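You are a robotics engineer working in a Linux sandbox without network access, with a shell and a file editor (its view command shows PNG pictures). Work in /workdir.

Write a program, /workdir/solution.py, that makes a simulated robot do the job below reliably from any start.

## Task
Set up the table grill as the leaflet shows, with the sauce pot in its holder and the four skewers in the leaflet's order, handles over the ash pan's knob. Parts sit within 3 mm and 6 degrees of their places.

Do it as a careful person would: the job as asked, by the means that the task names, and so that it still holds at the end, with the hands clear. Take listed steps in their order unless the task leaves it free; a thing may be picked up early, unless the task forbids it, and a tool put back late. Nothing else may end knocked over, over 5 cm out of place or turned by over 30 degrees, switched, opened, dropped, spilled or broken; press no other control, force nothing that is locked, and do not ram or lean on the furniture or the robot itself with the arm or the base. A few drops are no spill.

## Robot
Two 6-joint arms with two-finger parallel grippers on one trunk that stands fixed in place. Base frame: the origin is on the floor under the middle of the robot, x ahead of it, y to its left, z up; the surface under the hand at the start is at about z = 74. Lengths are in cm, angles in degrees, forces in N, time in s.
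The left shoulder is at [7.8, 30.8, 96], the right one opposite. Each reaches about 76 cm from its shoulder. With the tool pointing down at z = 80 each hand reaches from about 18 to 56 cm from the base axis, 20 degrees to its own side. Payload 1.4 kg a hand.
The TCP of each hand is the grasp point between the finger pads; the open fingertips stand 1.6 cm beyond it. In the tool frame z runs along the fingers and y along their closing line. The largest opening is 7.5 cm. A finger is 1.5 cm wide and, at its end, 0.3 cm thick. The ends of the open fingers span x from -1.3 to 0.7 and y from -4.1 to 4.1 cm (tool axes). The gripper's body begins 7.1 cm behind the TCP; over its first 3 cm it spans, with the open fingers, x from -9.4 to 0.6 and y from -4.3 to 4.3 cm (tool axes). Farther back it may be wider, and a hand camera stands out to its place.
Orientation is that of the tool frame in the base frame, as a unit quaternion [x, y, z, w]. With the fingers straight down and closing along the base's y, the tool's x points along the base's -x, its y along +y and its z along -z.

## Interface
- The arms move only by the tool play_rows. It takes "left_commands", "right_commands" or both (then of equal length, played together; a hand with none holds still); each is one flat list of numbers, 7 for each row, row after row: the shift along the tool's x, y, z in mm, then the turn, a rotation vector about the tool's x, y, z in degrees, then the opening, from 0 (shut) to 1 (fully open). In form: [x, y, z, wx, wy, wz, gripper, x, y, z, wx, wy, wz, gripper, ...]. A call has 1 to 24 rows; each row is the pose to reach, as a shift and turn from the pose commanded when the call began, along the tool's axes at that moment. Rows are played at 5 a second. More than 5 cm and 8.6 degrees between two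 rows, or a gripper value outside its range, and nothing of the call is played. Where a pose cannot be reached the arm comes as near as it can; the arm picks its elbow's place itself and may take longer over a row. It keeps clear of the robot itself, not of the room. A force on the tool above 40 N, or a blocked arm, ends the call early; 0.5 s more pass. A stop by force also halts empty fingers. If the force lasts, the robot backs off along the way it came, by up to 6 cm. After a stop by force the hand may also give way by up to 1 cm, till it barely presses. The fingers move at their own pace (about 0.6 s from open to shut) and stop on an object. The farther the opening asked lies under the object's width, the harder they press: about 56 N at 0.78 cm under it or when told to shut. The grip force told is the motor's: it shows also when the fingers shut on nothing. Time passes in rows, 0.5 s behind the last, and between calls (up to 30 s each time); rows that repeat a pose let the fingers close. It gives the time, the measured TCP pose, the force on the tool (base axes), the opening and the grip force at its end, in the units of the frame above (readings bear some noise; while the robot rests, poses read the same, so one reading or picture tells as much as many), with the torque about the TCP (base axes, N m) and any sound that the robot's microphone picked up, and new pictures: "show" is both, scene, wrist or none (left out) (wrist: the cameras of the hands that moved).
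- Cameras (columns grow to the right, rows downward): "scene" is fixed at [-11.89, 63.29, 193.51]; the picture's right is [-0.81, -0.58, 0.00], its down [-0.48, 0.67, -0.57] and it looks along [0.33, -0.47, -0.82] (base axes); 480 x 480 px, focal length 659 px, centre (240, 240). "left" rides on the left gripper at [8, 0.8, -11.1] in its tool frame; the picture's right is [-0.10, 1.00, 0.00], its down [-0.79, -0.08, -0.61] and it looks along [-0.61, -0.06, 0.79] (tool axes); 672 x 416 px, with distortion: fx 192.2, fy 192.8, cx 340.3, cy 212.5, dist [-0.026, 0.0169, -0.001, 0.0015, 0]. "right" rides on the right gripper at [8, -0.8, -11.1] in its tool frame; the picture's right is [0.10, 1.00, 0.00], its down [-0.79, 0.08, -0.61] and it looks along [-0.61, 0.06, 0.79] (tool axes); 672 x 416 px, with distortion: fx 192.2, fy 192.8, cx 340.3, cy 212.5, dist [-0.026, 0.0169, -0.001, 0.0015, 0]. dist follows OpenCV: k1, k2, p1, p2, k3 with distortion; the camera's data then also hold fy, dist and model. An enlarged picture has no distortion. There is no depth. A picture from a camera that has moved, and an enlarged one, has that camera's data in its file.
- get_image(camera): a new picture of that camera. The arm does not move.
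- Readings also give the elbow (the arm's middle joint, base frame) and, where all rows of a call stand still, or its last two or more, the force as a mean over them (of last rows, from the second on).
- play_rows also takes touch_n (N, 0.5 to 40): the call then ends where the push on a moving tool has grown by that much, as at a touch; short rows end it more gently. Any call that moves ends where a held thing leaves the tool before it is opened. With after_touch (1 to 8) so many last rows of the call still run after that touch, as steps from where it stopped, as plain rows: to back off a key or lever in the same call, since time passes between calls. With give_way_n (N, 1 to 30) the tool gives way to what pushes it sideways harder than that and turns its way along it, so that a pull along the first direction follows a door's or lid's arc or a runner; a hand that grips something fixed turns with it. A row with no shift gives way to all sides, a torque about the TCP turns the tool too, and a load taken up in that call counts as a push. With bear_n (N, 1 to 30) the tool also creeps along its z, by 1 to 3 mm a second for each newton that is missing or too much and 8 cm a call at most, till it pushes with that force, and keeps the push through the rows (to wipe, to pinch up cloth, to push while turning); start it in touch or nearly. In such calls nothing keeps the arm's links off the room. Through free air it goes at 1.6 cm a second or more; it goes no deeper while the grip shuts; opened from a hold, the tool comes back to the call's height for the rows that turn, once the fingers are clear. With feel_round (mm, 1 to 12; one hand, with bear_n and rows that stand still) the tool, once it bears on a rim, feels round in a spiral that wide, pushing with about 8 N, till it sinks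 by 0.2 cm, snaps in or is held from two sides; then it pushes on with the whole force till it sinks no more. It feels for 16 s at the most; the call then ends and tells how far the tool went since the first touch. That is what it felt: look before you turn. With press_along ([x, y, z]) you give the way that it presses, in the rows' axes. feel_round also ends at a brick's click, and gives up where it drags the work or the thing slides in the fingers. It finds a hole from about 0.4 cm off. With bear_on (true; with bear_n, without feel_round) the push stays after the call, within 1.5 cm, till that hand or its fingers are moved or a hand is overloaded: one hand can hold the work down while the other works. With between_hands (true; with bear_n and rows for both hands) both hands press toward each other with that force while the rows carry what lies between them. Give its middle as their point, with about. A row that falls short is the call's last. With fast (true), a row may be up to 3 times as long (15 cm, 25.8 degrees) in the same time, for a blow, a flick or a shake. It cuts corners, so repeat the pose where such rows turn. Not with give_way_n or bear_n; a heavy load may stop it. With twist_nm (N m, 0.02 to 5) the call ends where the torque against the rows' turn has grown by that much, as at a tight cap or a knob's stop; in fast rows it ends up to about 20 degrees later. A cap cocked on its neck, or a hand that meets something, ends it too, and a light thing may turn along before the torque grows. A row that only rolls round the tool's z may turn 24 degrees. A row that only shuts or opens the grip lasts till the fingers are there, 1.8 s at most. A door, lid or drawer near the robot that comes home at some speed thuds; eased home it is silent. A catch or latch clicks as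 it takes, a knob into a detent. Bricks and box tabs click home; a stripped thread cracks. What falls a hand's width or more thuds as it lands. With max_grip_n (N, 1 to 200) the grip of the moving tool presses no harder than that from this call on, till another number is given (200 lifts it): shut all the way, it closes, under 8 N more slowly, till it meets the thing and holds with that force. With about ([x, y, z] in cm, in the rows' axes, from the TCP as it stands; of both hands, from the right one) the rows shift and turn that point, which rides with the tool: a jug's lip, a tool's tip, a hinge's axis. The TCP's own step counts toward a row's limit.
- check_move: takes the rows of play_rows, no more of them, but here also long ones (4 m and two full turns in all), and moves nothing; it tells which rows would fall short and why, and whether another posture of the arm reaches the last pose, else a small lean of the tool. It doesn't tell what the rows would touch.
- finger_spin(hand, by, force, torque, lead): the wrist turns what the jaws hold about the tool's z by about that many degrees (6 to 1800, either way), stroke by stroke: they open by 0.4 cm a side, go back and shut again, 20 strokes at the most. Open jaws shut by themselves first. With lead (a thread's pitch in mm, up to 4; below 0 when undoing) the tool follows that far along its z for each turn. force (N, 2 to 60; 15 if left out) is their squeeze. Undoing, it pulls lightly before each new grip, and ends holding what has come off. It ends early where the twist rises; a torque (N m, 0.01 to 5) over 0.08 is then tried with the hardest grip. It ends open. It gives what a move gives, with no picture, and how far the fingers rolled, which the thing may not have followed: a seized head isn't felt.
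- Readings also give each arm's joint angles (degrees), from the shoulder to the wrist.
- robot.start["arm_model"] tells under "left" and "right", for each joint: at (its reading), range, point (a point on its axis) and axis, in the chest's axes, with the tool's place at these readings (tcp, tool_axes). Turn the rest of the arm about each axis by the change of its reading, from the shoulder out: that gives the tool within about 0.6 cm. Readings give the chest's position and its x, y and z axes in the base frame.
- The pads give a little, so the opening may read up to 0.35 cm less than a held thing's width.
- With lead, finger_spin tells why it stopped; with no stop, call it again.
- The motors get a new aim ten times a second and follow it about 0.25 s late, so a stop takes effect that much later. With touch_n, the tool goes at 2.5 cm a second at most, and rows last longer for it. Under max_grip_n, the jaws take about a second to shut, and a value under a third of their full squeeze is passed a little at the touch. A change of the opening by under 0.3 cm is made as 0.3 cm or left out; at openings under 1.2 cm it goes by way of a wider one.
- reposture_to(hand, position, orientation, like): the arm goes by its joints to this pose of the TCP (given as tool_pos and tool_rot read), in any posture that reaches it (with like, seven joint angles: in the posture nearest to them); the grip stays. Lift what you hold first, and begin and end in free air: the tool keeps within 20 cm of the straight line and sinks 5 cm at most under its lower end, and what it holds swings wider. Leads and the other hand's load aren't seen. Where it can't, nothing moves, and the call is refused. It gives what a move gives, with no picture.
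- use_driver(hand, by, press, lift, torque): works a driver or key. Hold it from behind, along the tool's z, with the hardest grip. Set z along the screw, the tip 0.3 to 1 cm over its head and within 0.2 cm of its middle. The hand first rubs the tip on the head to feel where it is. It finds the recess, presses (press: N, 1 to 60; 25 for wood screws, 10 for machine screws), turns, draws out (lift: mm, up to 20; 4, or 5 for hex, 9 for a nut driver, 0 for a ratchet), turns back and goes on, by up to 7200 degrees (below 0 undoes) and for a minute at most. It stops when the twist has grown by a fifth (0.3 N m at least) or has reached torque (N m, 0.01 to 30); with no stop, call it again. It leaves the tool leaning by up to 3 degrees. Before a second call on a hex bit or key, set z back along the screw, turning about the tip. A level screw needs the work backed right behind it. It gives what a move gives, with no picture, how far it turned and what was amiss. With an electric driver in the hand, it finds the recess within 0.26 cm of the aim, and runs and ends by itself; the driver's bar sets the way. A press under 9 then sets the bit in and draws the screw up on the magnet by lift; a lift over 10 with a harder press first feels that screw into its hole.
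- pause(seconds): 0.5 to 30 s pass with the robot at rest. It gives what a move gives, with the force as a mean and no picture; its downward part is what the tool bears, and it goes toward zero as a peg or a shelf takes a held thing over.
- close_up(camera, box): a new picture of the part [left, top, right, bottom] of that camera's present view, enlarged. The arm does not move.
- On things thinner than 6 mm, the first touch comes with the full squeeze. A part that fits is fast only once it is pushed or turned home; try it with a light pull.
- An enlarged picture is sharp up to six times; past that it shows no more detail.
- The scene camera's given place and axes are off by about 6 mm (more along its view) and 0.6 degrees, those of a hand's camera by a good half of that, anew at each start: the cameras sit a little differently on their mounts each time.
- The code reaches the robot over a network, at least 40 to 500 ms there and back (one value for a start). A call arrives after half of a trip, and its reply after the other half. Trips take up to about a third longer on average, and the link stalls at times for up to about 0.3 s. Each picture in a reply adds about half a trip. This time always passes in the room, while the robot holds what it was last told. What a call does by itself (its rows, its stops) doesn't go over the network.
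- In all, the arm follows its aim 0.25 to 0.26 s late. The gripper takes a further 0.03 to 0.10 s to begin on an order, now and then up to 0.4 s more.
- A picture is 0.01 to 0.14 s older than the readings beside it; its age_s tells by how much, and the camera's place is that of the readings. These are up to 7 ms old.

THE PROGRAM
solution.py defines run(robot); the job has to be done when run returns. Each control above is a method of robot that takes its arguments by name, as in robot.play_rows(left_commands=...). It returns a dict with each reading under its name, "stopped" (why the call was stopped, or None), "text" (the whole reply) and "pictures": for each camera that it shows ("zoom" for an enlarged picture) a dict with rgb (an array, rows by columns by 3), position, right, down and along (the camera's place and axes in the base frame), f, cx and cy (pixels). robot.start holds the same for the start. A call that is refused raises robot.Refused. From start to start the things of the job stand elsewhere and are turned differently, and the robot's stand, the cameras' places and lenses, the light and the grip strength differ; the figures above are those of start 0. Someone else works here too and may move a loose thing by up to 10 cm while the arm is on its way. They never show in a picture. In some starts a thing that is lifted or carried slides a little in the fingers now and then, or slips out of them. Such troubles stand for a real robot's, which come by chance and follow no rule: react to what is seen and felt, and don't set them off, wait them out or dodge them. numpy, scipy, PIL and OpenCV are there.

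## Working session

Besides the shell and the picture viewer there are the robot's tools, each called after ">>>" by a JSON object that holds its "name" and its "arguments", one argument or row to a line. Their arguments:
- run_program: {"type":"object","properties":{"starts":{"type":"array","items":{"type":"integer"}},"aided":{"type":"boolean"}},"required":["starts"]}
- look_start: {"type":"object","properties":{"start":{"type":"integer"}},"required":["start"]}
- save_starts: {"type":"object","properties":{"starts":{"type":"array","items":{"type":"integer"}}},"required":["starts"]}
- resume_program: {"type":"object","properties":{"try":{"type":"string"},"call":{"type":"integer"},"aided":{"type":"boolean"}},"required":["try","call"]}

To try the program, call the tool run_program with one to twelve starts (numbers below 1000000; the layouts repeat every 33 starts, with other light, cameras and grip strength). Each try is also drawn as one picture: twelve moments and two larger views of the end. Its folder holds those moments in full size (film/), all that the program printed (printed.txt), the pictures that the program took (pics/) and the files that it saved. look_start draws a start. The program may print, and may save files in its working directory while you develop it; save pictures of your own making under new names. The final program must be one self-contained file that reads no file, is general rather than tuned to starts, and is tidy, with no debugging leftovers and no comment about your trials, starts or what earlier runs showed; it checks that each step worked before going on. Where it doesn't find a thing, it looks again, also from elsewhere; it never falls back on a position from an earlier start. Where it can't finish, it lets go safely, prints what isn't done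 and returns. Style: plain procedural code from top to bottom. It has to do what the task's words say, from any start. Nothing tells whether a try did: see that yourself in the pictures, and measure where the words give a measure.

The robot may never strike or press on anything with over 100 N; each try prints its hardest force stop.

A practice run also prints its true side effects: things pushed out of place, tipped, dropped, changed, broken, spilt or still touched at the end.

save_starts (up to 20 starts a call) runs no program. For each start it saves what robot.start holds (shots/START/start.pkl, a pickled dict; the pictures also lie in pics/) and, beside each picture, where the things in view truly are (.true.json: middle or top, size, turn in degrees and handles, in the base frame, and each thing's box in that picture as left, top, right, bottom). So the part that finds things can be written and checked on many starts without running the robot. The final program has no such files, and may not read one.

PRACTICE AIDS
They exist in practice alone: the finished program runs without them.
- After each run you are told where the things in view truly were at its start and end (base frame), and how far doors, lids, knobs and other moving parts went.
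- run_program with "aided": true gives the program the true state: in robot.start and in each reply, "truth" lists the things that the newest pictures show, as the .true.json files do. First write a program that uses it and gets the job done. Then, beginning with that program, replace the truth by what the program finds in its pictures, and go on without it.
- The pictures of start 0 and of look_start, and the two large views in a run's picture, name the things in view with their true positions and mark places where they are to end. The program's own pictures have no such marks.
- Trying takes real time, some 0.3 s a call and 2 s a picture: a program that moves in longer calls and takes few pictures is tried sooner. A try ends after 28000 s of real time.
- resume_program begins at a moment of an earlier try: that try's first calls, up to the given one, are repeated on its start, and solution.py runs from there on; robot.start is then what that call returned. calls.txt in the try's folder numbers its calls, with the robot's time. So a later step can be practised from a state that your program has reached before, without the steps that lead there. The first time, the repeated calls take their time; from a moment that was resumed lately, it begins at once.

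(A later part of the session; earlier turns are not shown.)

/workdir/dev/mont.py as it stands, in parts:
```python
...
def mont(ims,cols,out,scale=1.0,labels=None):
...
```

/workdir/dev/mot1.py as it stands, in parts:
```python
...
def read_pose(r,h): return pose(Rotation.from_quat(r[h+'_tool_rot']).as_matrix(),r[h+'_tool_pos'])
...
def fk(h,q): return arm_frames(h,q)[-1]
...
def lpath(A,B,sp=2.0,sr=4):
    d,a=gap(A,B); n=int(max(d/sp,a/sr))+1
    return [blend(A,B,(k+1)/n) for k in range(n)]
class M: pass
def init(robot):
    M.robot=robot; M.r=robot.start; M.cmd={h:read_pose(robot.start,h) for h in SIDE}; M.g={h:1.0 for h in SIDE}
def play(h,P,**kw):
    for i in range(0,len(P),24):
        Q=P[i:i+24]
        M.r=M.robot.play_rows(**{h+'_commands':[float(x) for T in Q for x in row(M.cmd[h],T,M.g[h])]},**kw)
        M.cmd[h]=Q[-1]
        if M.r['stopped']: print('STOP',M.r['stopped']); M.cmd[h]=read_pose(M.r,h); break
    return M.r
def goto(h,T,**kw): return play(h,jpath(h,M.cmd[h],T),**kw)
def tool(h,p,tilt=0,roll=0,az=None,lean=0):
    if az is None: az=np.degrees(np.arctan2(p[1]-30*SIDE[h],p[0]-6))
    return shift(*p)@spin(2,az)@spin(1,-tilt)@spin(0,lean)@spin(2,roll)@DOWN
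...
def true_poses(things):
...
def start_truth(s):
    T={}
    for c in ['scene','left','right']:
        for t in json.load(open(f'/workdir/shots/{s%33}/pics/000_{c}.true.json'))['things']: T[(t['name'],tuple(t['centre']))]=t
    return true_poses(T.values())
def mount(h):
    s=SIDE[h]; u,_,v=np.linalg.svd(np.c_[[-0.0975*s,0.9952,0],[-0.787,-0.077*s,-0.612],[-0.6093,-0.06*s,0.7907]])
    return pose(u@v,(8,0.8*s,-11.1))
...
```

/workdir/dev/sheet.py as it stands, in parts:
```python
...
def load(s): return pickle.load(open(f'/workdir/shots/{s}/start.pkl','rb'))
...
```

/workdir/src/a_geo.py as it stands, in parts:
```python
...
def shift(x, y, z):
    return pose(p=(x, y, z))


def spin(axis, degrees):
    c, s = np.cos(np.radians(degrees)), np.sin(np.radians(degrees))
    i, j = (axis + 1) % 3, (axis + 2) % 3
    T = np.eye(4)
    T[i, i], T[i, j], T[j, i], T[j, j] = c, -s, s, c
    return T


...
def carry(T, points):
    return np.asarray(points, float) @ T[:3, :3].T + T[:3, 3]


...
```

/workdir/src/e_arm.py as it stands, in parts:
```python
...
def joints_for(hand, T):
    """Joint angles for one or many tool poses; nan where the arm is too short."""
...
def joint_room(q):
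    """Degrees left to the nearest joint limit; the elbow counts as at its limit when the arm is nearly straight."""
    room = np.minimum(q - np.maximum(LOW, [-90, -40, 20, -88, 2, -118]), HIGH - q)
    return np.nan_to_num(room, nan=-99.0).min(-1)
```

```bash
cd /workdir && cat dev/base.py dev/mot1.py dev/mont.py dev/lay.py; cat solution.py; python3 dev/lay.py
```

```text
import pickle,sys,time,json,glob
sys.path.insert(0,'/workdir/dev')
from mont import mont
def use(*names):
    for n in names:
        f=glob.glob(f'/workdir/src/{n}_*.py')[0]
        exec(compile(open(f).read(),f,'exec'),sys._getframe(1).f_globals)
import numpy as np, cv2
np.set_printoptions(precision=2,suppress=True,linewidth=200)
from base import *
use('a','b','c','d','e')
def read_pose(r,h): return pose(Rotation.from_quat(r[h+'_tool_rot']).as_matrix(),r[h+'_tool_pos'])
def six(q): return np.delete(np.array(q,float),2)
def row(C,T,g):
    v=to_six(inv(C)@T); return list(v[:3]*10)+list(v[3:])+[g]
def fk(h,q): return arm_frames(h,q)[-1]
def jpath(h,A,B,sp=4.0,sr=7.5):
    qa,qb=joints_for(h,A),joints_for(h,B)
    assert joint_room(qb)>0,qb
    for n in range(1,200):
        P=[fk(h,qa+(qb-qa)*k/n) for k in range(n+1)]
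        d=np.array([gap(P[k+1],P[k]) for k in range(n)]).max(0)
        if d[0]<sp and d[1]<sr: return P[1:]
def lpath(A,B,sp=2.0,sr=4):
    d,a=gap(A,B); n=int(max(d/sp,a/sr))+1
    return [blend(A,B,(k+1)/n) for k in range(n)]
class M: pass
def init(robot):
    M.robot=robot; M.r=robot.start; M.cmd={h:read_pose(robot.start,h) for h in SIDE}; M.g={h:1.0 for h in SIDE}
def play(h,P,**kw):
    for i in range(0,len(P),24):
        Q=P[i:i+24]
        M.r=M.robot.play_rows(**{h+'_commands':[float(x) for T in Q for x in row(M.cmd[h],T,M.g[h])]},**kw)
        M.cmd[h]=Q[-1]
        if M.r['stopped']: print('STOP',M.r['stopped']); M.cmd[h]=read_pose(M.r,h); break
    return M.r
def goto(h,T,**kw): return play(h,jpath(h,M.cmd[h],T),**kw)
def tool(h,p,tilt=0,roll=0,az=None,lean=0):
    if az is None: az=np.degrees(np.arctan2(p[1]-30*SIDE[h],p[0]-6))
    return shift(*p)@spin(2,az)@spin(1,-tilt)@spin(0,lean)@spin(2,roll)@DOWN
NAMES={'table grill':'grill','ash pan':'ash pan','fire grate':'grate','rail stand':'rail stand','skewer rest':'skewer rest','sauce pot':'pot','sausage skewer':'sausage','maize skewer':'maize','pepper skewer':'pepper','cheese skewer':'cheese'}
def true_poses(things):
    out={}
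    for t in things:
        n=t['name'];T=flat(*t['centre'][:2],t['yaw'],t['centre'][2]-t['size'][2]/2)
        if n=='table grill': T=T@shift(-3.05,0,0)
        if n=='ash pan': T=T@shift(0,-4.55,0)
        if n=='rail stand': T=T@spin(2,90)
        if n.endswith('skewer'): T=flat(*t['centre'][:2],t['yaw'],t['centre'][2])@shift(0,3.45,0)
        if n=='notched rail': out[RAILS[RAILS[0] in out]]=T
        elif n in NAMES: out[NAMES[n]]=T
    return out
def start_truth(s):
    T={}
    for c in ['scene','left','right']:
        for t in json.load(open(f'/workdir/shots/{s%33}/pics/000_{c}.true.json'))['things']: T[(t['name'],tuple(t['centre']))]=t
    return true_poses(T.values())
def mount(h):
    s=SIDE[h]; u,_,v=np.linalg.svd(np.c_[[-0.0975*s,0.9952,0],[-0.787,-0.077*s,-0.612],[-0.6093,-0.06*s,0.7907]])
    return pose(u@v,(8,0.8*s,-11.1))
def overlay(pic,cam,items,scale=2,cover=()):
    im=cv2.resize(pic['rgb'][:,:,::-1],None,fx=scale,fy=scale,interpolation=cv2.INTER_CUBIC)
    for sh,T in items:
        i=edges_in_view(pic,cam,sh,T,[x for x in items if x[0] is not sh or x[1] is not T]+list(cover))
        if len(i)==0: continue
        _,px,ru,ln=edge_lines(pic,inv(cam)@T,sh,i)
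        for p,r,l in zip(px,ru,ln):
            a,b=((p+0.5+r*s*l*0.25)*scale-0.5 for s in(-1,1))
            cv2.line(im,tuple((a*16).astype(int)),tuple((b*16).astype(int)),(0,255,0),1,cv2.LINE_AA,4)
    return im
import sys,cv2,numpy as np
def mont(ims,cols,out,scale=1.0,labels=None):
    ims=[cv2.imread(i) if isinstance(i,str) else i for i in ims]
    if scale!=1: ims=[cv2.resize(i,None,fx=scale,fy=scale,interpolation=cv2.INTER_AREA if scale<1 else cv2.INTER_CUBIC) for i in ims]
    h=max(i.shape[0] for i in ims); w=max(i.shape[1] for i in ims)
    rows=(len(ims)+cols-1)//cols
    S=np.zeros((rows*h,cols*w,3),np.uint8)
    for k,i in enumerate(ims):
        if i.ndim==2: i=cv2.cvtColor(i,cv2.COLOR_GRAY2BGR)
        i=i.copy()
        if labels: cv2.putText(i,str(labels[k]),(4,16),0,0.5,(0,255,255),1)
        S[k//cols*h:k//cols*h+i.shape[0],k%cols*w:k%cols*w+i.shape[1]]=i
    cv2.imwrite(out,S)
if __name__=='__main__':
    import os
    mont(sys.argv[4:],int(sys.argv[2]),sys.argv[1],float(sys.argv[3]),[os.path.basename(a)[:-4] for a in sys.argv[4:]])
import json,glob,pickle,numpy as np
for s in range(33):
    T={}
    for c in ['scene','left','right']:
        for t in json.load(open(f'shots/{s}/pics/000_{c}.true.json'))['things']:
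            T[(t['name'],tuple(t['centre']))]=t
    d=pickle.load(open(f'shots/{s}/start.pkl','rb'))
    o=f'{s:2d} '
    for n in ['table grill','ash pan','fire grate','rail stand','sauce pot','skewer rest']:
        for k,t in T.items():
            if k[0]==n: o+='%s(%.0f,%.0f,%.0f|%.0f) '%(n.split()[-1][:3],*t['centre'][:2],t['foot_top_z'][0],t['yaw'])
    p=d['pictures']['scene']
    o+=' cam %s f%.0f'%(np.round(p['position']).astype(int),p['f'])
    o+=' '+str(sorted(set(k[0] for k in T)-{'table grill','ash pan','fire grate','rail stand','sauce pot','skewer rest','notched rail','sausage skewer','maize skewer','pepper skewer','cheese skewer'}))
    print(o)
import sys; sys.path.insert(0,'/workdir/dev')
from mot1 import *
def settle(h,T,n=2):
    for k in range(n):
        e=read_pose(M.r,h); play(h,[T@inv(e)@M.cmd[h]]*2)
def run(robot):
    init(robot); h='left'; log=[]
    W=true_poses(robot.start['truth']); G=W['grill']
    T=tool(h,(42,5,92),15,-40); goto(h,T); q0=joints_for(h,T); robot.pause(seconds=1)
    seq=list(np.arange(0,3,0.2))+list(np.arange(3,-3,-0.2))+list(np.arange(-3,2,0.5))+[2,0,2,-1,3,-2,2,2,2,-2,-2,-2]
    for a in seq:
        r=play(h,[fk(h,q0+a)]*2); log.append((a,r['t'],joints_for(h,read_pose(r,h))-q0,six(r[h+'_joint angles'])-q0))
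    pickle.dump(log,open('log.pkl','wb'))
    def zoom(h,X,w):
        pic=read_pose(robot.pause(seconds=0.5),h)@mount(h); v=carry(inv(pic),X); u=192.2*v[:2]/v[2]+[340,212]
        robot.close_up(camera=h,box=[int(max(0,u[0]-w)),int(max(0,u[1]-w*0.62)),int(min(672,u[0]+w)),int(min(416,u[1]+w*0.62))])
    X=carry(G,(-11.8,-5,9.2))
    T=tool(h,X+[4,0,5],0,0,az=0); goto(h,T); settle(h,T); zoom(h,X,70)
    goto(h,tool(h,(35,25,95)))
    R=W['first rail']; T=R@shift(0,0,4.8)@DOWN
    if joint_room(joints_for(h,T))<3: T=T@spin(2,180)
    M.g[h]=0.35; goto(h,shift(0,0,6)@T); settle(h,shift(0,0,6)@T); play(h,lpath(M.cmd[h],shift(0,0,-6)@M.cmd[h])); settle(h,T)
    robot.get_image(camera=h)
    M.g[h]=0; r=play(h,[M.cmd[h]]*6); print(r[h+'_opening'],r[h+'_gripper_force'])
    play(h,lpath(M.cmd[h],shift(0,0,8)@M.cmd[h],1)); r=robot.get_image(camera=h); print([t for t in r['truth'] if t['name']=='notched rail'],M.r[h+'_tool_pos'])
    robot.close_up(camera=h,box=[140,0,540,248])
    T=tool(h,(38,12,92),0,0,az=-30); goto(h,T); settle(h,T)
    T2=tool('right',(40,-12,92),35,0,az=70); goto('right',T2); settle('right',T2)
    robot.get_image(camera='right')
    for s in(-1,1): zoom('right',carry(read_pose(M.r,h),(s*11.8,0,3.5)),60)
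    T2=tool('right',carry(G,(16,-2,13)),0,0,az=0); goto('right',shift(0,0,6)@T2);goto('right',T2); settle('right',T2); zoom('right',carry(G,(16,0,5)),90)
    goto(h,shift(0,0,8)@R@shift(0,0,4.8)@DOWN@spin(2,0 if joint_room(joints_for(h,R@shift(0,0,4.8)@DOWN))>3 else 180))
    robot.get_image(camera='scene')
 0 gri(45,-14,74|-89) pan(34,17,74|-164) gra(65,11,74|103) sta(35,33,74|-87) pot(28,-4,74|14) res(45,-43,74|-79)  cam [-12  63 194] f659 []
 1 gri(48,-8,74|6) pan(44,12,74|-78) gra(66,14,74|-171) sta(52,30,74|-102) pot(48,-21,74|-95) res(50,-51,74|-92)  cam [ -9 -74 141] f391 []
 2 gri(53,-23,74|4) pan(45,9,74|-75) gra(70,8,74|-160) sta(48,27,74|-98) pot(52,-39,74|-128) res(50,-59,74|-98)  cam [ 27 -83 166] f426 []
 3 gri(46,-4,74|178) pan(35,28,74|179) gra(56,26,74|8) sta(41,45,74|-84) pot(39,10,74|7) res(45,-38,74|-121)  cam [  5 -76 142] f514 []
 4 gri(51,-24,74|82) pan(43,4,74|-80) gra(64,3,74|-9) sta(50,21,74|-90) pot(38,-16,74|89) res(42,-55,74|-88)  cam [ 42  63 154] f525 []
 5 gri(43,-11,74|-92) pan(40,16,74|-96) gra(63,15,74|-168) sta(42,32,74|-97) pot(30,-12,74|-90) res(43,-46,74|-72)  cam [ 14 -80 153] f473 ['leaflet']
 6 gri(48,-9,74|2) pan(35,8,74|-90) gra(62,14,74|54) sta(42,38,74|-88) pot(39,-29,74|-17) res(39,-46,74|-80)  cam [  9 -67 167] f401 []
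 7 gri(57,-8,74|83) pan(43,18,74|-90) gra(61,21,74|-106) sta(53,41,74|-90) pot(35,-8,74|171) res(48,-41,74|-87)  cam [ 49  91 120] f532 []
 8 gri(42,-9,74|175) pan(34,12,74|-177) gra(58,15,74|-157) sta(51,34,74|-80) pot(39,-28,74|153) res(49,-46,74|-102)  cam [ 23 -82 152] f456 ['leaflet']
 9 gri(51,-18,74|-19) pan(40,9,74|98) gra(63,5,74|5) sta(57,28,74|-96) pot(39,-34,74|99) res(56,-45,74|-118)  cam [  7 -97 188] f610 []
10 gri(53,-24,74|-83) pan(43,8,74|-102) gra(68,3,74|-178) sta(56,26,74|-88) pot(39,-20,74|-158) res(42,-56,74|-89)  cam [ 21  46 169] f493 []
11 gri(57,-20,74|-1) pan(51,8,74|89) gra(74,7,74|40) sta(54,27,74|-90) pot(46,-7,74|2)  cam [ 39  44 179] f462 []
12 gri(44,-5,74|168) pan(38,27,74|-8) gra(61,16,74|-6) sta(45,43,74|-84) pot(43,10,74|85) res(49,-32,74|-94)  cam [ 19 -26 189] f376 []
13 gri(48,-8,74|16) pan(41,15,74|-98) gra(60,17,74|-94) sta(56,35,74|-100) pot(39,-28,74|178) res(51,-46,74|-81)  cam [-27  53 115] f393 []
14 gri(58,-12,74|89) pan(51,20,74|-74) gra(77,15,74|87) sta(53,36,74|-94) pot(45,-18,74|-29) res(46,-43,74|-80)  cam [ 28 -60 172] f432 []
15 gri(40,-8,74|-90) pan(32,22,74|-82) gra(57,27,74|180) sta(42,39,74|-90) pot(27,-2,74|32) res(40,-44,74|-116)  cam [   6 -108  170] f629 ['leaflet']
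16 gri(48,-13,74|-62) pan(38,14,74|1) gra(58,17,74|-94) sta(41,34,74|-90) pot(30,-9,74|118) res(41,-44,74|-99)  cam [  7  78 187] f640 []
17 gri(53,-2,74|-179) pan(39,18,74|1) gra(63,24,74|3) sta(47,41,74|-77) pot(40,-20,74|-114) res(44,-38,74|-90)  cam [ 38  60 170] f486 []
18 gri(52,-13,74|-106) pan(35,17,74|167) gra(54,16,74|-90) sta(44,32,74|-88) pot(31,-7,74|-133) res(45,-44,74|-79)  cam [-14 111 122] f659 []
19 gri(49,5,74|2) pan(41,22,74|5) gra(64,27,74|-16) sta(47,49,74|-107) pot(34,-10,74|-155) res(54,-20,74|-98)  cam [  5 -34 172] f411 []
20 gri(47,-33,74|-80) pan(39,-4,74|91) gra(59,-4,74|-97) sta(55,14,74|-84) pot(31,-42,74|153) res(37,-64,74|-85)  cam [ -95 -145  232] f659 []
21 gri(47,-17,74|-106) pan(48,10,74|-90) gra(67,2,74|103) sta(50,28,74|-70) pot(52,-68,74|150) res(51,-49,74|-85)  cam [  13 -111  188] f614 []
22 gri(51,-24,74|167) pan(41,1,74|30) gra(68,-4,74|2) sta(48,18,74|-90) pot(55,-39,74|144) res(49,-58,74|-90)  cam [ 34 -86 162] f431 []
23 gri(42,-9,74|175) pan(32,11,74|-109) gra(60,14,74|-38) sta(44,31,74|-82) pot(50,-36,74|-6) res(34,-51,74|-103)  cam [ 16 -87 156] f421 []
24 gri(48,2,74|11) pan(39,25,74|108) gra(63,27,74|-146) sta(50,44,74|-92) pot(33,-14,74|-120) res(52,-21,74|-97)  cam [ 21 -58 162] f432 []
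25 gri(50,-8,74|-90) pan(38,24,74|-90) gra(63,21,74|-57) sta(48,38,74|-90) pot(33,-15,74|158) res(49,-38,74|-90)  cam [ -9 108 119] f659 []
26 gri(57,-24,74|-90) pan(52,6,74|8) gra(74,5,74|177) sta(54,22,74|-97) pot(44,-36,74|112) res(51,-58,74|-110)  cam [ 36 -81 173] f412 []
27 gri(47,-12,74|-161) pan(37,10,74|82) gra(54,11,74|-90) sta(43,31,74|-72) pot(52,-32,74|-96) res(39,-50,74|-79)  cam [ 29 -93 147] f454 []
28 gri(46,-14,74|-87) pan(40,18,74|-100) gra(65,11,74|-96) sta(52,34,74|-88) pot(30,-14,74|-116) res(41,-46,74|-104)  cam [ 50  85 124] f539 []
29 gri(55,-22,74|-95) pan(36,7,74|-177) gra(61,12,74|176) sta(49,25,74|-98) pot(32,-8,74|99) res(41,-55,74|-92)  cam [  1 -78 155] f469 []
30 gri(41,-8,74|-94) pan(33,22,74|71) gra(59,18,74|180) sta(44,40,74|-97) pot(55,-0,74|177) res(44,-44,74|-90)  cam [ -8 -96 231] f659 []
31 gri(54,-13,74|-71) pan(44,19,74|-157) gra(71,16,74|-154) sta(52,37,74|-84) pot(36,-18,74|-176) res(58,-44,74|-81)  cam [-20  49 132] f433 []
32 gri(46,-14,74|-89) pan(41,15,74|-7) gra(66,5,74|113) sta(51,35,74|-103) pot(35,-8,74|-90) res(48,-43,74|-85)  cam [  9 -75 148] f480 ['leaflet']
```

View /workdir/start0/pics/000_scene.png

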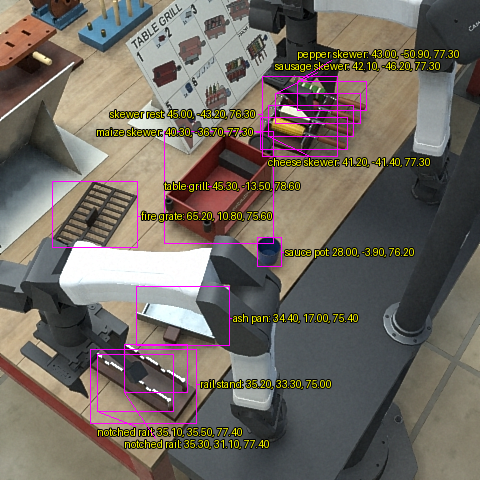

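```bash
cd /workdir && ls runs/009_start25 runs/009_start25/pics; cat runs/009_start25/printed.txt | head -30; cat shots/0/pics/000_scene.true.json | head -120; ls view
```

```text
runs/009_start25:
calls.txt
film
film.png
pics
printed.txt
solution.py

runs/009_start25/pics:
000_left.json
000_left.png
000_right.json
000_right.png
000_scene.json
000_scene.png
Traceback (most recent call last):
  File "solution.py", line 12, in run
    r=play(h,[fk(h,q0+a)]*2); log.append((a,r['t'],joints_for(h,read_pose(r,h))-q0,six(r[h+'_joint angles'])-q0))
  File "/workdir/dev/mot1.py", line 24, in play
    M.r=M.robot.play_rows(**{h+'_commands':[float(x) for T in Q for x in row(M.cmd[h],T,M.g[h])]},**kw)
        ~~~~~~~~~~~~~~~~~^^^^^^^^^^^^^^^^^^^^^^^^^^^^^^^^^^^^^^^^^^^^^^^^^^^^^^^^^^^^^^^^^^^^^^^^^^^^^^
Refused: row 1 steps farther than a row can; nothing moved
{"time_s": 0.0, "things": [{"name": "table grill", "centre": [45.3, -13.5, 78.6], "size": [31.5, 13.0, 9.2], "yaw": -89.0, "tilt": 0, "foot_top_z": [74.0, 83.2], "box": [164, 131, 273, 243]}, {"name": "ash pan", "centre": [34.4, 17.0, 75.4], "size": [16.8, 15.3, 2.8], "yaw": -164.0, "tilt": 0, "foot_top_z": [74.0, 76.8], "box": [136, 286, 229, 345]}, {"name": "fire grate", "centre": [65.2, 10.8, 75.6], "size": [20.4, 11.6, 3.2], "yaw": 103.0, "tilt": 0, "foot_top_z": [74.0, 77.2], "box": [52, 181, 137, 247]}, {"name": "notched rail", "centre": [35.1, 35.5, 77.4], "size": [24.4, 0.8, 6.0], "yaw": 3.0, "tilt": 0, "foot_top_z": [74.4, 80.4], "box": [97, 354, 173, 411]}, {"name": "notched rail", "centre": [35.3, 31.1, 77.4], "size": [24.4, 0.8, 6.0], "yaw": 3.0, "tilt": 0, "foot_top_z": [74.4, 80.4], "box": [124, 344, 187, 392]}, {"name": "sausage skewer", "centre": [42.1, -46.2, 77.3], "size": [2.7, 22.1, 2.6], "yaw": -79.0, "tilt":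 0, "foot_top_z": [76.1, 78.6], "box": [275, 93, 360, 123]}, {"name": "maize skewer", "centre": [40.3, -36.7, 77.3], "size": [3.2, 22.1, 3.2], "yaw": -79.0, "tilt": 0, "foot_top_z": [75.8, 78.9], "box": [260, 117, 347, 149]}, {"name": "pepper skewer", "centre": [43.0, -50.9, 77.3], "size": [2.8, 22.1, 2.7], "yaw": -79.0, "tilt": 0, "foot_top_z": [76.0, 78.7], "box": [297, 81, 366, 110]}, {"name": "cheese skewer", "centre": [41.2, -41.4, 77.3], "size": [2.6, 22.1, 2.1], "yaw": -79.0, "tilt": 0, "foot_top_z": [76.3, 78.4], "box": [268, 105, 353, 136]}, {"name": "sauce pot", "centre": [28.0, -3.9, 76.2], "size": [5.0, 5.0, 4.4], "yaw": 14.0, "tilt": 0, "foot_top_z": [74.0, 78.4], "box": [257, 237, 281, 266]}, {"name": "rail stand", "centre": [35.2, 33.3, 75.0], "size": [6.8, 27.0, 2.0], "yaw": -87.0, "tilt": 0, "foot_top_z": [74.0, 76.0], "box": [90, 349, 196, 423]}, {"name": "skewer rest", "centre": [45.0, -43.2, 76.3], "size": [22.8, 12.0, 4.6], "yaw": -79.0, "tilt": 0, "foot_top_z": [74.0, 78.6], "box": [262, 76, 337, 156]}]}a.png
b.png
sheet0.png
sheet1.png
sheet2.png
sheet3.png
```

```bash
cd /workdir && sed -i 's/r=play(h,\[fk(h,q0+a)\]\*2)/r=play(h,lpath(M.cmd[h],fk(h,q0+a),4,7)+[fk(h,q0+a)])/' solution.py && grep -n "q0+a" solution.py
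```

```text
12:        r=play(h,lpath(M.cmd[h],fk(h,q0+a),4,7)+[fk(h,q0+a)]); log.append((a,r['t'],joints_for(h,read_pose(r,h))-q0,six(r[h+'_joint angles'])-q0))
```

>>> {"name": "run_program", "arguments": {
  "starts": [25],
  "aided": true
}}

```text
start 25: the program crashed; ended at 75 s after 69 calls; force stops 0; side effects: none; picture: runs/010_start25/film.png
truly, at the start (base frame, cm): table grill middle [50.0, -8.1, 78.6], turned -90.0 degrees; ash pan middle [38.1, 23.8, 75.4], turned -90.0 degrees; fire grate middle [63.4, 21.0, 75.6], turned -57.0 degrees; notched rail middle [48.0, 40.0, 77.4], turned 0.0 degrees; notched rail middle [48.0, 35.6, 77.4], turned 0.0 degrees; sausage skewer middle [45.5, -40.7, 77.3], turned -90.0 degrees; maize skewer middle [45.5, -31.1, 77.3], turned -90.0 degrees; pepper skewer middle [45.5, -45.5, 77.3], turned -90.0 degrees; cheese skewer middle [45.5, -35.9, 77.3], turned -90.0 degrees; sauce pot middle [32.7, -14.9, 76.2], turned 158.0 degrees; rail stand middle [48.0, 37.8, 75.0], turned -90.0 degrees; skewer rest middle [49.0, -38.3, 76.3], turned -90.0 degrees
truly, at the end (base frame, cm): table grill middle [50.0, -8.1, 78.6], turned -90.0 degrees; ash pan middle [38.1, 23.8, 75.4], turned -90.0 degrees; fire grate middle [63.4, 21.0, 75.6], turned -57.0 degrees; notched rail middle [48.0, 40.0, 77.4], turned 0.0 degrees; notched rail middle [48.0, 35.6, 77.4], turned 0.0 degrees; sausage skewer middle [45.5, -40.7, 77.3], turned -90.0 degrees; maize skewer middle [45.5, -31.1, 77.3], turned -90.0 degrees; pepper skewer middle [45.5, -45.5, 77.3], turned -90.0 degrees; cheese skewer middle [45.5, -35.9, 77.3], turned -90.0 degrees; sauce pot middle [32.7, -14.9, 76.2], turned 158.0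 degrees; rail stand middle [48.0, 37.8, 75.0], turned -90.0 degrees; skewer rest middle [49.0, -38.3, 76.3], turned -90.0 degrees
Traceback (most recent call last):
  File "solution.py", line 18, in run
    T=tool(h,X+[4,0,5],0,0,az=0); goto(h,T); settle(h,T); zoom(h,X,70)
                                  ~~~~^^^^^
  File "/workdir/dev/mot1.py", line 28, in goto
    def goto(h,T,**kw): return play(h,jpath(h,M.cmd[h],T),**kw)
                                      ~~~~~^^^^^^^^^^^^^^
  File "/workdir/dev/mot1.py", line 10, in jpath
    assert joint_room(qb)>0,qb
           ^^^^^^^^^^^^^^^^
AssertionError: [26.13   nan   nan   nan 90.   26.13]
```

```bash
cd /workdir && python3 -c "
import pickle,numpy as np
np.set_printoptions(precision=2,suppress=True,linewidth=200)
L=pickle.load(open('runs/010_start25/log.pkl','rb'))
for a,t,q,q2 in L[::2][:22]+L[45:]: print('%5.1f %5.1f'%(a,t),q-a)
"
```

```text
  0.0   5.4 [-0.39 -1.17  1.31  0.48 -0.21  0.57]
  0.4   7.5 [-0.44 -1.    0.85  0.04 -0.47  0.15]
  0.8   9.5 [-0.6  -1.25  0.43 -0.37 -0.72 -0.18]
  1.2  11.5 [-0.46 -1.28  0.12 -0.76 -0.71 -0.5 ]
  1.6  13.6 [-0.47 -1.32 -0.26 -0.81 -0.59 -0.49]
  2.0  15.8 [-0.32 -1.13 -0.65 -0.64 -0.48 -0.46]
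  2.4  17.9 [-0.64 -1.22 -0.77 -0.68 -0.77 -0.54]
  2.8  19.9 [-0.45 -1.44 -0.31 -0.92 -0.69 -0.54]
  2.8  21.9 [-0.19 -0.99 -0.42 -0.32 -0.37 -0.28]
  2.4  24.0 [ 0.06 -0.62  0.02 -0.04  0.14  0.12]
  2.0  26.1 [ 0.27 -0.17  0.36  0.37  0.41  0.49]
  1.6  28.1 [0.43 0.14 0.76 0.5  0.58 0.82]
  1.2  30.3 [0.36 0.6  0.87 0.5  0.57 0.45]
  0.8  32.4 [0.45 0.81 1.4  0.47 0.59 0.49]
  0.4  34.4 [0.35 1.19 1.   0.74 0.5  0.67]
 -0.0  36.5 [0.29 1.61 0.57 0.77 0.38 0.58]
 -0.4  38.5 [0.24 1.5  0.59 0.67 0.38 0.58]
 -0.8  40.5 [0.43 1.17 1.07 0.31 0.74 0.71]
 -1.2  42.6 [0.49 1.66 0.66 0.85 0.59 0.68]
 -1.6  44.6 [0.41 1.52 0.93 0.88 0.52 0.69]
 -2.0  46.7 [0.34 1.67 0.91 0.91 0.55 0.61]
 -2.4  48.7 [0.3  1.04 0.83 0.5  0.49 0.3 ]
 -3.0  51.8 [0.37 1.35 0.92 0.52 0.67 0.57]
 -2.5  52.8 [0.01 0.91 0.29 0.2  0.11 0.22]
 -2.0  53.8 [-0.3   0.41 -0.18 -0.32 -0.36 -0.34]
 -1.5  54.9 [-0.38 -0.06 -0.55 -0.88 -0.46 -0.34]
 -1.0  55.9 [-0.33 -0.46 -1.18 -0.45 -0.41 -0.33]
 -0.5  56.9 [-0.52 -0.96 -1.17 -0.51 -0.65 -0.35]
  0.0  57.9 [-0.42 -1.46 -0.49 -1.03 -0.57 -0.69]
  0.5  58.9 [-0.56 -1.35 -0.33 -1.05 -0.82 -0.48]
  1.0  60.0 [-0.41 -0.93 -1.06 -0.38 -0.73 -0.34]
  1.5  61.0 [-0.36 -1.12 -0.88 -0.68 -0.6  -0.61]
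  2.0  62.0 [-0.39 -1.32 -0.54 -0.8  -0.59 -0.53]
  0.0  63.0 [0.3  0.6  0.55 1.11 0.44 0.91]
  2.0  64.0 [-0.26 -1.12 -1.31 -0.21 -0.68 -0.39]
 -1.0  65.3 [0.37 1.57 1.12 0.81 0.9  0.89]
  3.0  66.5 [-0.34 -1.26 -0.34 -0.85 -0.8  -0.67]
 -2.0  68.0 [0.23 0.8  1.45 0.31 0.77 0.74]
  2.0  69.2 [-0.12 -1.1  -0.28 -1.04 -0.71 -0.66]
  2.0  70.3 [-0.09 -1.1  -0.25 -1.05 -0.46 -0.49]
  2.0  71.3 [-0.09 -1.13 -0.18 -1.09 -0.46 -0.49]
 -2.0  72.6 [0.27 1.16 0.9  0.62 0.91 0.82]
 -2.0  73.6 [0.21 1.22 0.81 0.65 0.64 0.65]
 -2.0  74.7 [0.22 1.25 0.72 0.71 0.64 0.65]
```

```bash
cd /workdir && cat > solution.py <<'EOF'
import sys; sys.path.insert(0,'/workdir/dev')
from mot1 import *
D=np.array([0.45,1.35,-1.0,-0.75,0.6,0.55])
def settle(h,T,n=2):
    for k in range(n):
        e=read_pose(M.r,h); play(h,[T@inv(e)@M.cmd[h]]*2)
def run(robot):
    init(robot); h='left'; log=[]
    W=true_poses(robot.start['truth']); G=W['grill']
    T=tool(h,(42,5,92),15,-40); goto(h,T); q0=joints_for(h,T); robot.pause(seconds=1)
    rng=np.random.default_rng(0)
    pats={'a':np.linspace(2.5,0.8,12)*(-1)**np.arange(12),
          'b':np.repeat(np.linspace(1.7,0.8,8)*(-1)**np.arange(8),2),
          'c':np.linspace(2.0,1.0,20)*(-1)**np.arange(20),
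          'd':np.linspace(1.6,0.8,8)*(-1)**np.arange(8),
          'e':np.linspace(2.0,0.6,6)*(-1)**np.arange(6)}
    for name,p in pats.items():
        E=[];Q=[]
        for k in range(8):
            q=q0+rng.uniform(-1.5,1.5,6)
            r=play(h,lpath(M.cmd[h],fk(h,q),4,7)+[fk(h,q+a*D) for a in p]+[fk(h,q)])
            E.append(read_pose(r,h)[:3,3]-fk(h,q)[:3,3]); Q.append(joints_for(h,read_pose(r,h))-q)
        print(name,np.mean(E,0),np.std(E,0),np.mean(Q,0),np.std(Q,0))
    def zoom(h,X,w):
        pic=read_pose(robot.pause(seconds=0.5),h)@mount(h); v=carry(inv(pic),X); u=192.2*v[:2]/v[2]+[340,212]; print(u)
        u=np.clip(u,[w,w*.62],[672-w,416-w*.62])
        robot.close_up(camera=h,box=[int(max(0,u[0]-w)),int(max(0,u[1]-w*0.62)),int(min(672,u[0]+w)),int(min(416,u[1]+w*0.62))])
    X=carry(G,(-11.8,-5,9.2))
    T=tool(h,X+[5,0,4],15,0); goto(h,T); settle(h,T); zoom(h,X,70)
    goto(h,tool(h,(35,25,95)))
    R=W['first rail']; T=R@shift(0,0,4.8)@DOWN
    if joint_room(joints_for(h,T))<3: T=T@spin(2,180)
    M.g[h]=0.35; goto(h,shift(0,0,6)@T); settle(h,shift(0,0,6)@T); play(h,lpath(M.cmd[h],shift(0,0,-6)@M.cmd[h])); settle(h,T)
    robot.get_image(camera=h)
    M.g[h]=0; r=play(h,[M.cmd[h]]*6); print(r[h+'_opening'],r[h+'_gripper_force'])
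    play(h,lpath(M.cmd[h],shift(0,0,8)@M.cmd[h],1)); r=robot.get_image(camera=h); print([t for t in r['truth'] if t['name']=='notched rail'],M.r[h+'_tool_pos'])
    robot.close_up(camera=h,box=[140,0,540,248])
    T=tool(h,(38,12,92),0,0,az=-30); goto(h,T); settle(h,T)
    T2=tool('right',(40,-10,92),45,0,az=50); goto('right',T2); settle('right',T2)
    robot.get_image(camera='right')
    for s in(-1,1): zoom('right',carry(read_pose(M.r,h),(s*11.8,0,3.5)),60)
    T2=tool('right',carry(G,(16,2,13)),10,0); goto('right',shift(0,0,6)@T2);goto('right',T2); settle('right',T2); zoom('right',carry(G,(16,0,5)),90)
    robot.get_image(camera='scene')
EOF
```

```text
(no output)
```

>>> {"name": "run_program", "arguments": {
  "starts": [25],
  "aided": true
}}

```text
start 25: the program ran to its end; ended at 184 s after 77 calls; force stops 0; side effects: tg rail0 is still touched; picture: runs/011_start25/film.png
truly, at the start (base frame, cm): table grill middle [50.0, -8.1, 78.6], turned -90.0 degrees; ash pan middle [38.1, 23.8, 75.4], turned -90.0 degrees; fire grate middle [63.4, 21.0, 75.6], turned -57.0 degrees; notched rail middle [48.0, 40.0, 77.4], turned 0.0 degrees; notched rail middle [48.0, 35.6, 77.4], turned 0.0 degrees; sausage skewer middle [45.5, -40.7, 77.3], turned -90.0 degrees; maize skewer middle [45.5, -31.1, 77.3], turned -90.0 degrees; pepper skewer middle [45.5, -45.5, 77.3], turned -90.0 degrees; cheese skewer middle [45.5, -35.9, 77.3], turned -90.0 degrees; sauce pot middle [32.7, -14.9, 76.2], turned 158.0 degrees; rail stand middle [48.0, 37.8, 75.0], turned -90.0 degrees; skewer rest middle [49.0, -38.3, 76.3], turned -90.0 degrees
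truly, at the end (base frame, cm): table grill middle [50.0, -8.1, 78.6], turned -90.0 degrees; ash pan middle [38.1, 23.8, 75.4], turned -90.0 degrees; fire grate middle [63.4, 21.0, 75.6], turned -57.0 degrees; notched rail middle [37.9, 12.6, 90.3], turned -31.0 degrees; notched rail middle [47.9, 35.1, 77.4], turned 0.0 degrees; sausage skewer middle [45.5, -40.7, 77.3], turned -90.0 degrees; maize skewer middle [45.5, -31.1, 77.3], turned -90.0 degrees; pepper skewer middle [45.5, -45.5, 77.3], turned -90.0 degrees; cheese skewer middle [45.5, -35.9, 77.3], turned -90.0 degrees; sauce pot middle [32.7, -14.9, 76.2], turned 158.0 degrees; skewer rest middle [49.0, -38.3, 76.3], turned -90.0 degrees; leaflet middle [81.9, -25.0, 87.3], turned -90.0 degrees; rail stand middle [47.9, 37.7, 75.0], turned -90.0 degrees
a [ 0.04  0.03 -0.36] [0.1  0.08 0.14] [-0.04  0.41  0.16 -0.28  0.05  0.09] [0.08 0.11 0.21 0.25 0.13 0.21]
b [-0.09  0.1  -0.22] [0.05 0.05 0.06] [-0.05  0.08  0.33 -0.06 -0.04  0.07] [0.05 0.14 0.25 0.15 0.08 0.06]
c [-0.08 -0.01 -0.4 ] [0.07 0.1  0.27] [ 0.07  0.44  0.17 -0.12  0.02  0.08] [0.12 0.35 0.19 0.15 0.23 0.27]
d [-0.01  0.03 -0.39] [0.13 0.16 0.48] [ 0.02  0.42  0.18 -0.19  0.1  -0.01] [0.16 0.54 0.28 0.3  0.19 0.37]
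e [-0.02 -0.01 -0.27] [0.11 0.15 0.25] [ 0.05  0.36  0.05 -0.1   0.07  0.11] [0.13 0.39 0.23 0.25 0.28 0.34]
[298.75 120.45]
0.28 60.3
[{'name': 'notched rail', 'centre': [47.1, 39.7, 82.2], 'size': [24.4, 0.8, 6.0], 'yaw': -1.0, 'tilt': 4, 'foot_top_z': [78.5, 85.9]}, {'name': 'notched rail', 'centre': [47.9, 35.5, 77.4], 'size': [24.4, 0.8, 6.0], 'yaw': 0.0, 'tilt': 0, 'foot_top_z': [74.4, 80.4]}] [47.37, 39.84, 83.85]
[358.64 197.14]
[515.46 209.08]
[349.65 119.43]
```

```bash
cd /workdir && ls runs/011_start25/pics/*.png && python3 dev/mont.py view/a.png 3 1 $(ls runs/011_start25/pics/*.png | tail -n +4 | head -9)
```

```text
runs/011_start25/pics/000_left.png
runs/011_start25/pics/000_right.png
runs/011_start25/pics/000_scene.png
runs/011_start25/pics/067_zoom.png
runs/011_start25/pics/076_left.png
runs/011_start25/pics/080_left.png
runs/011_start25/pics/081_zoom.png
runs/011_start25/pics/089_right.png
runs/011_start25/pics/091_zoom.png
runs/011_start25/pics/093_zoom.png
runs/011_start25/pics/099_zoom.png
runs/011_start25/pics/101_scene.png
```

View /workdir/view/a.png

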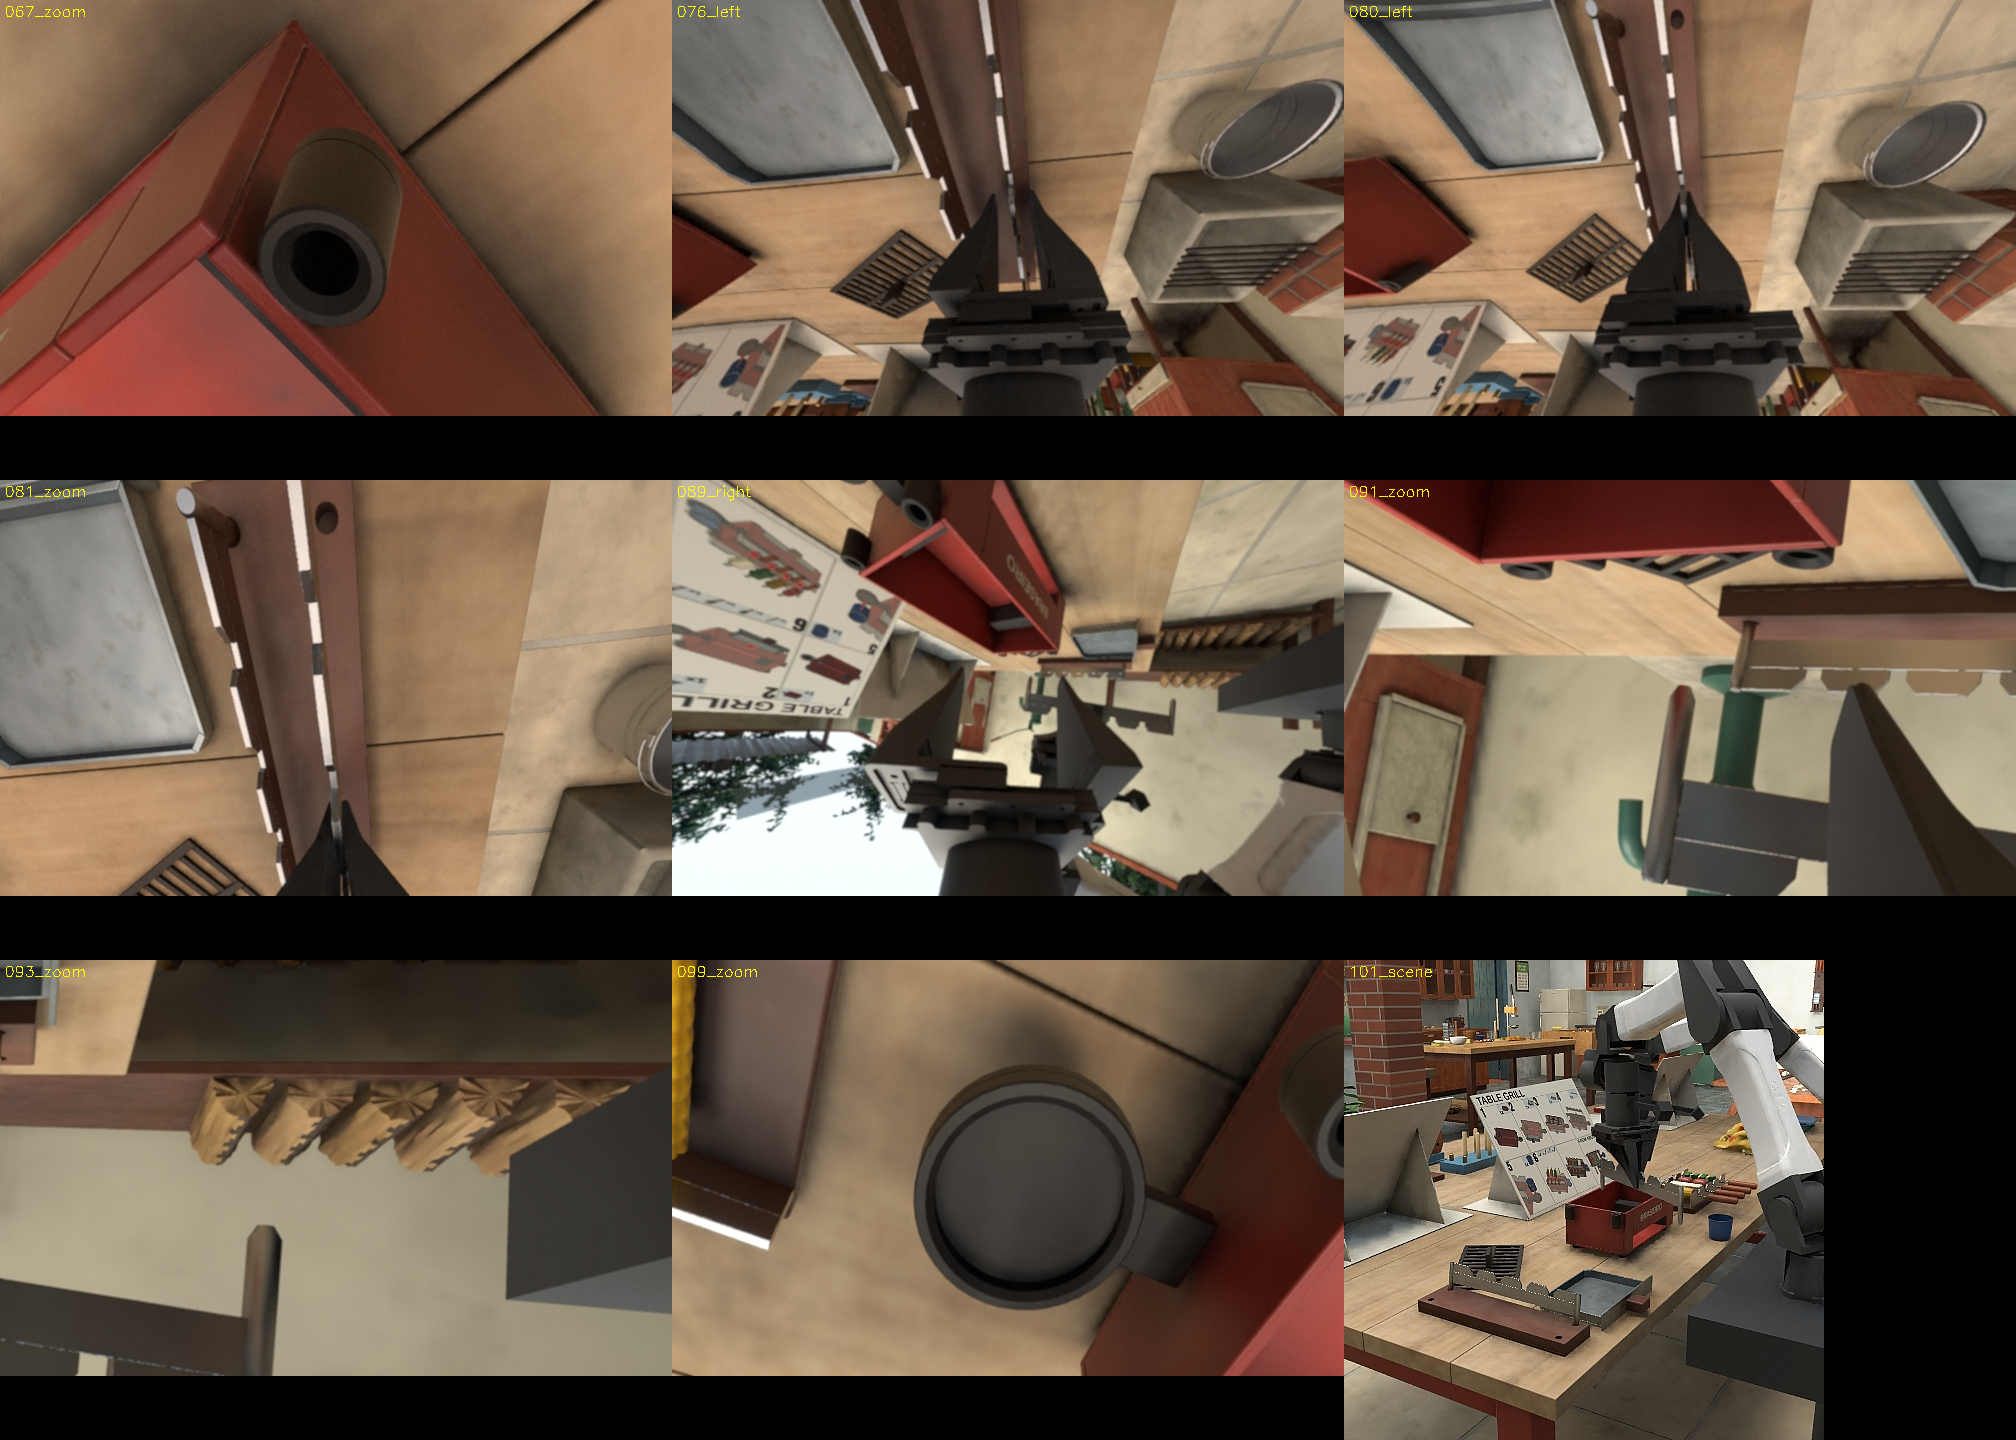

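```bash
cd /workdir && cat > dev/top.py <<'EOF'
from mot1 import *
COL={'red':(40,40,200),'black':(40,40,40),'steel':(190,170,150),'brown':(40,70,120),'mirror':(200,200,200),'blue':(200,80,20),'handle':(60,90,190),'yellow':(0,210,240),'cream':(200,235,245),'green':(40,130,40),'paper':(255,255,255)}
def top(W,k=3.0,extra=(),ghost=()):
    im=np.full((int(85*k),int(150*k),3),(140,175,205),np.uint8)
    px=lambda p:(np.c_[65-p[:,1],95-p[:,0]]*k*16).astype(np.int32)
    for n,T in sorted(W.items(),key=lambda x:x[1][2,3]):
        if n not in SHAPES: continue
        for c,s in SHAPES[n]['parts']:
            cv2.fillConvexPoly(im,cv2.convexHull(px(carry(T,s.reshape(-1,3)))),COL[c],cv2.LINE_AA,4)
        if n=='grill': cv2.polylines(im,[px(carry(T,[(-7,-7,0),(7,-7,0)]))],False,(0,255,0),2,cv2.LINE_AA,4)
    for n,T in ghost:
        for c,s in SHAPES[n]['parts']:
            cv2.polylines(im,[cv2.convexHull(px(carry(T,s.reshape(-1,3))))],True,(255,0,255),1,cv2.LINE_AA,4)
        if n=='grill': cv2.polylines(im,[px(carry(T,[(-7,-7,0),(7,-7,0)]))],False,(0,255,0),2,cv2.LINE_AA,4)
    for P,c in extra: cv2.polylines(im,[px(np.array(P,float))],False,c,1,cv2.LINE_AA,4)
    for s in(-1,1): cv2.circle(im,tuple(px(np.array([[6.,30*s]]))[0]),int(50*k*16),(255,255,255),1,cv2.LINE_AA,4)
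    return im
if __name__=='__main__':
    S=[1,2,3,4,6,7,9,11,12,13,14,17,19,22,23,24,27,29,30,15]
    mont([top(start_truth(s)) for s in S],4,'/workdir/view/a.png',1,S)
EOF
cd dev && python3 top.py
```

```text
(no output)
```

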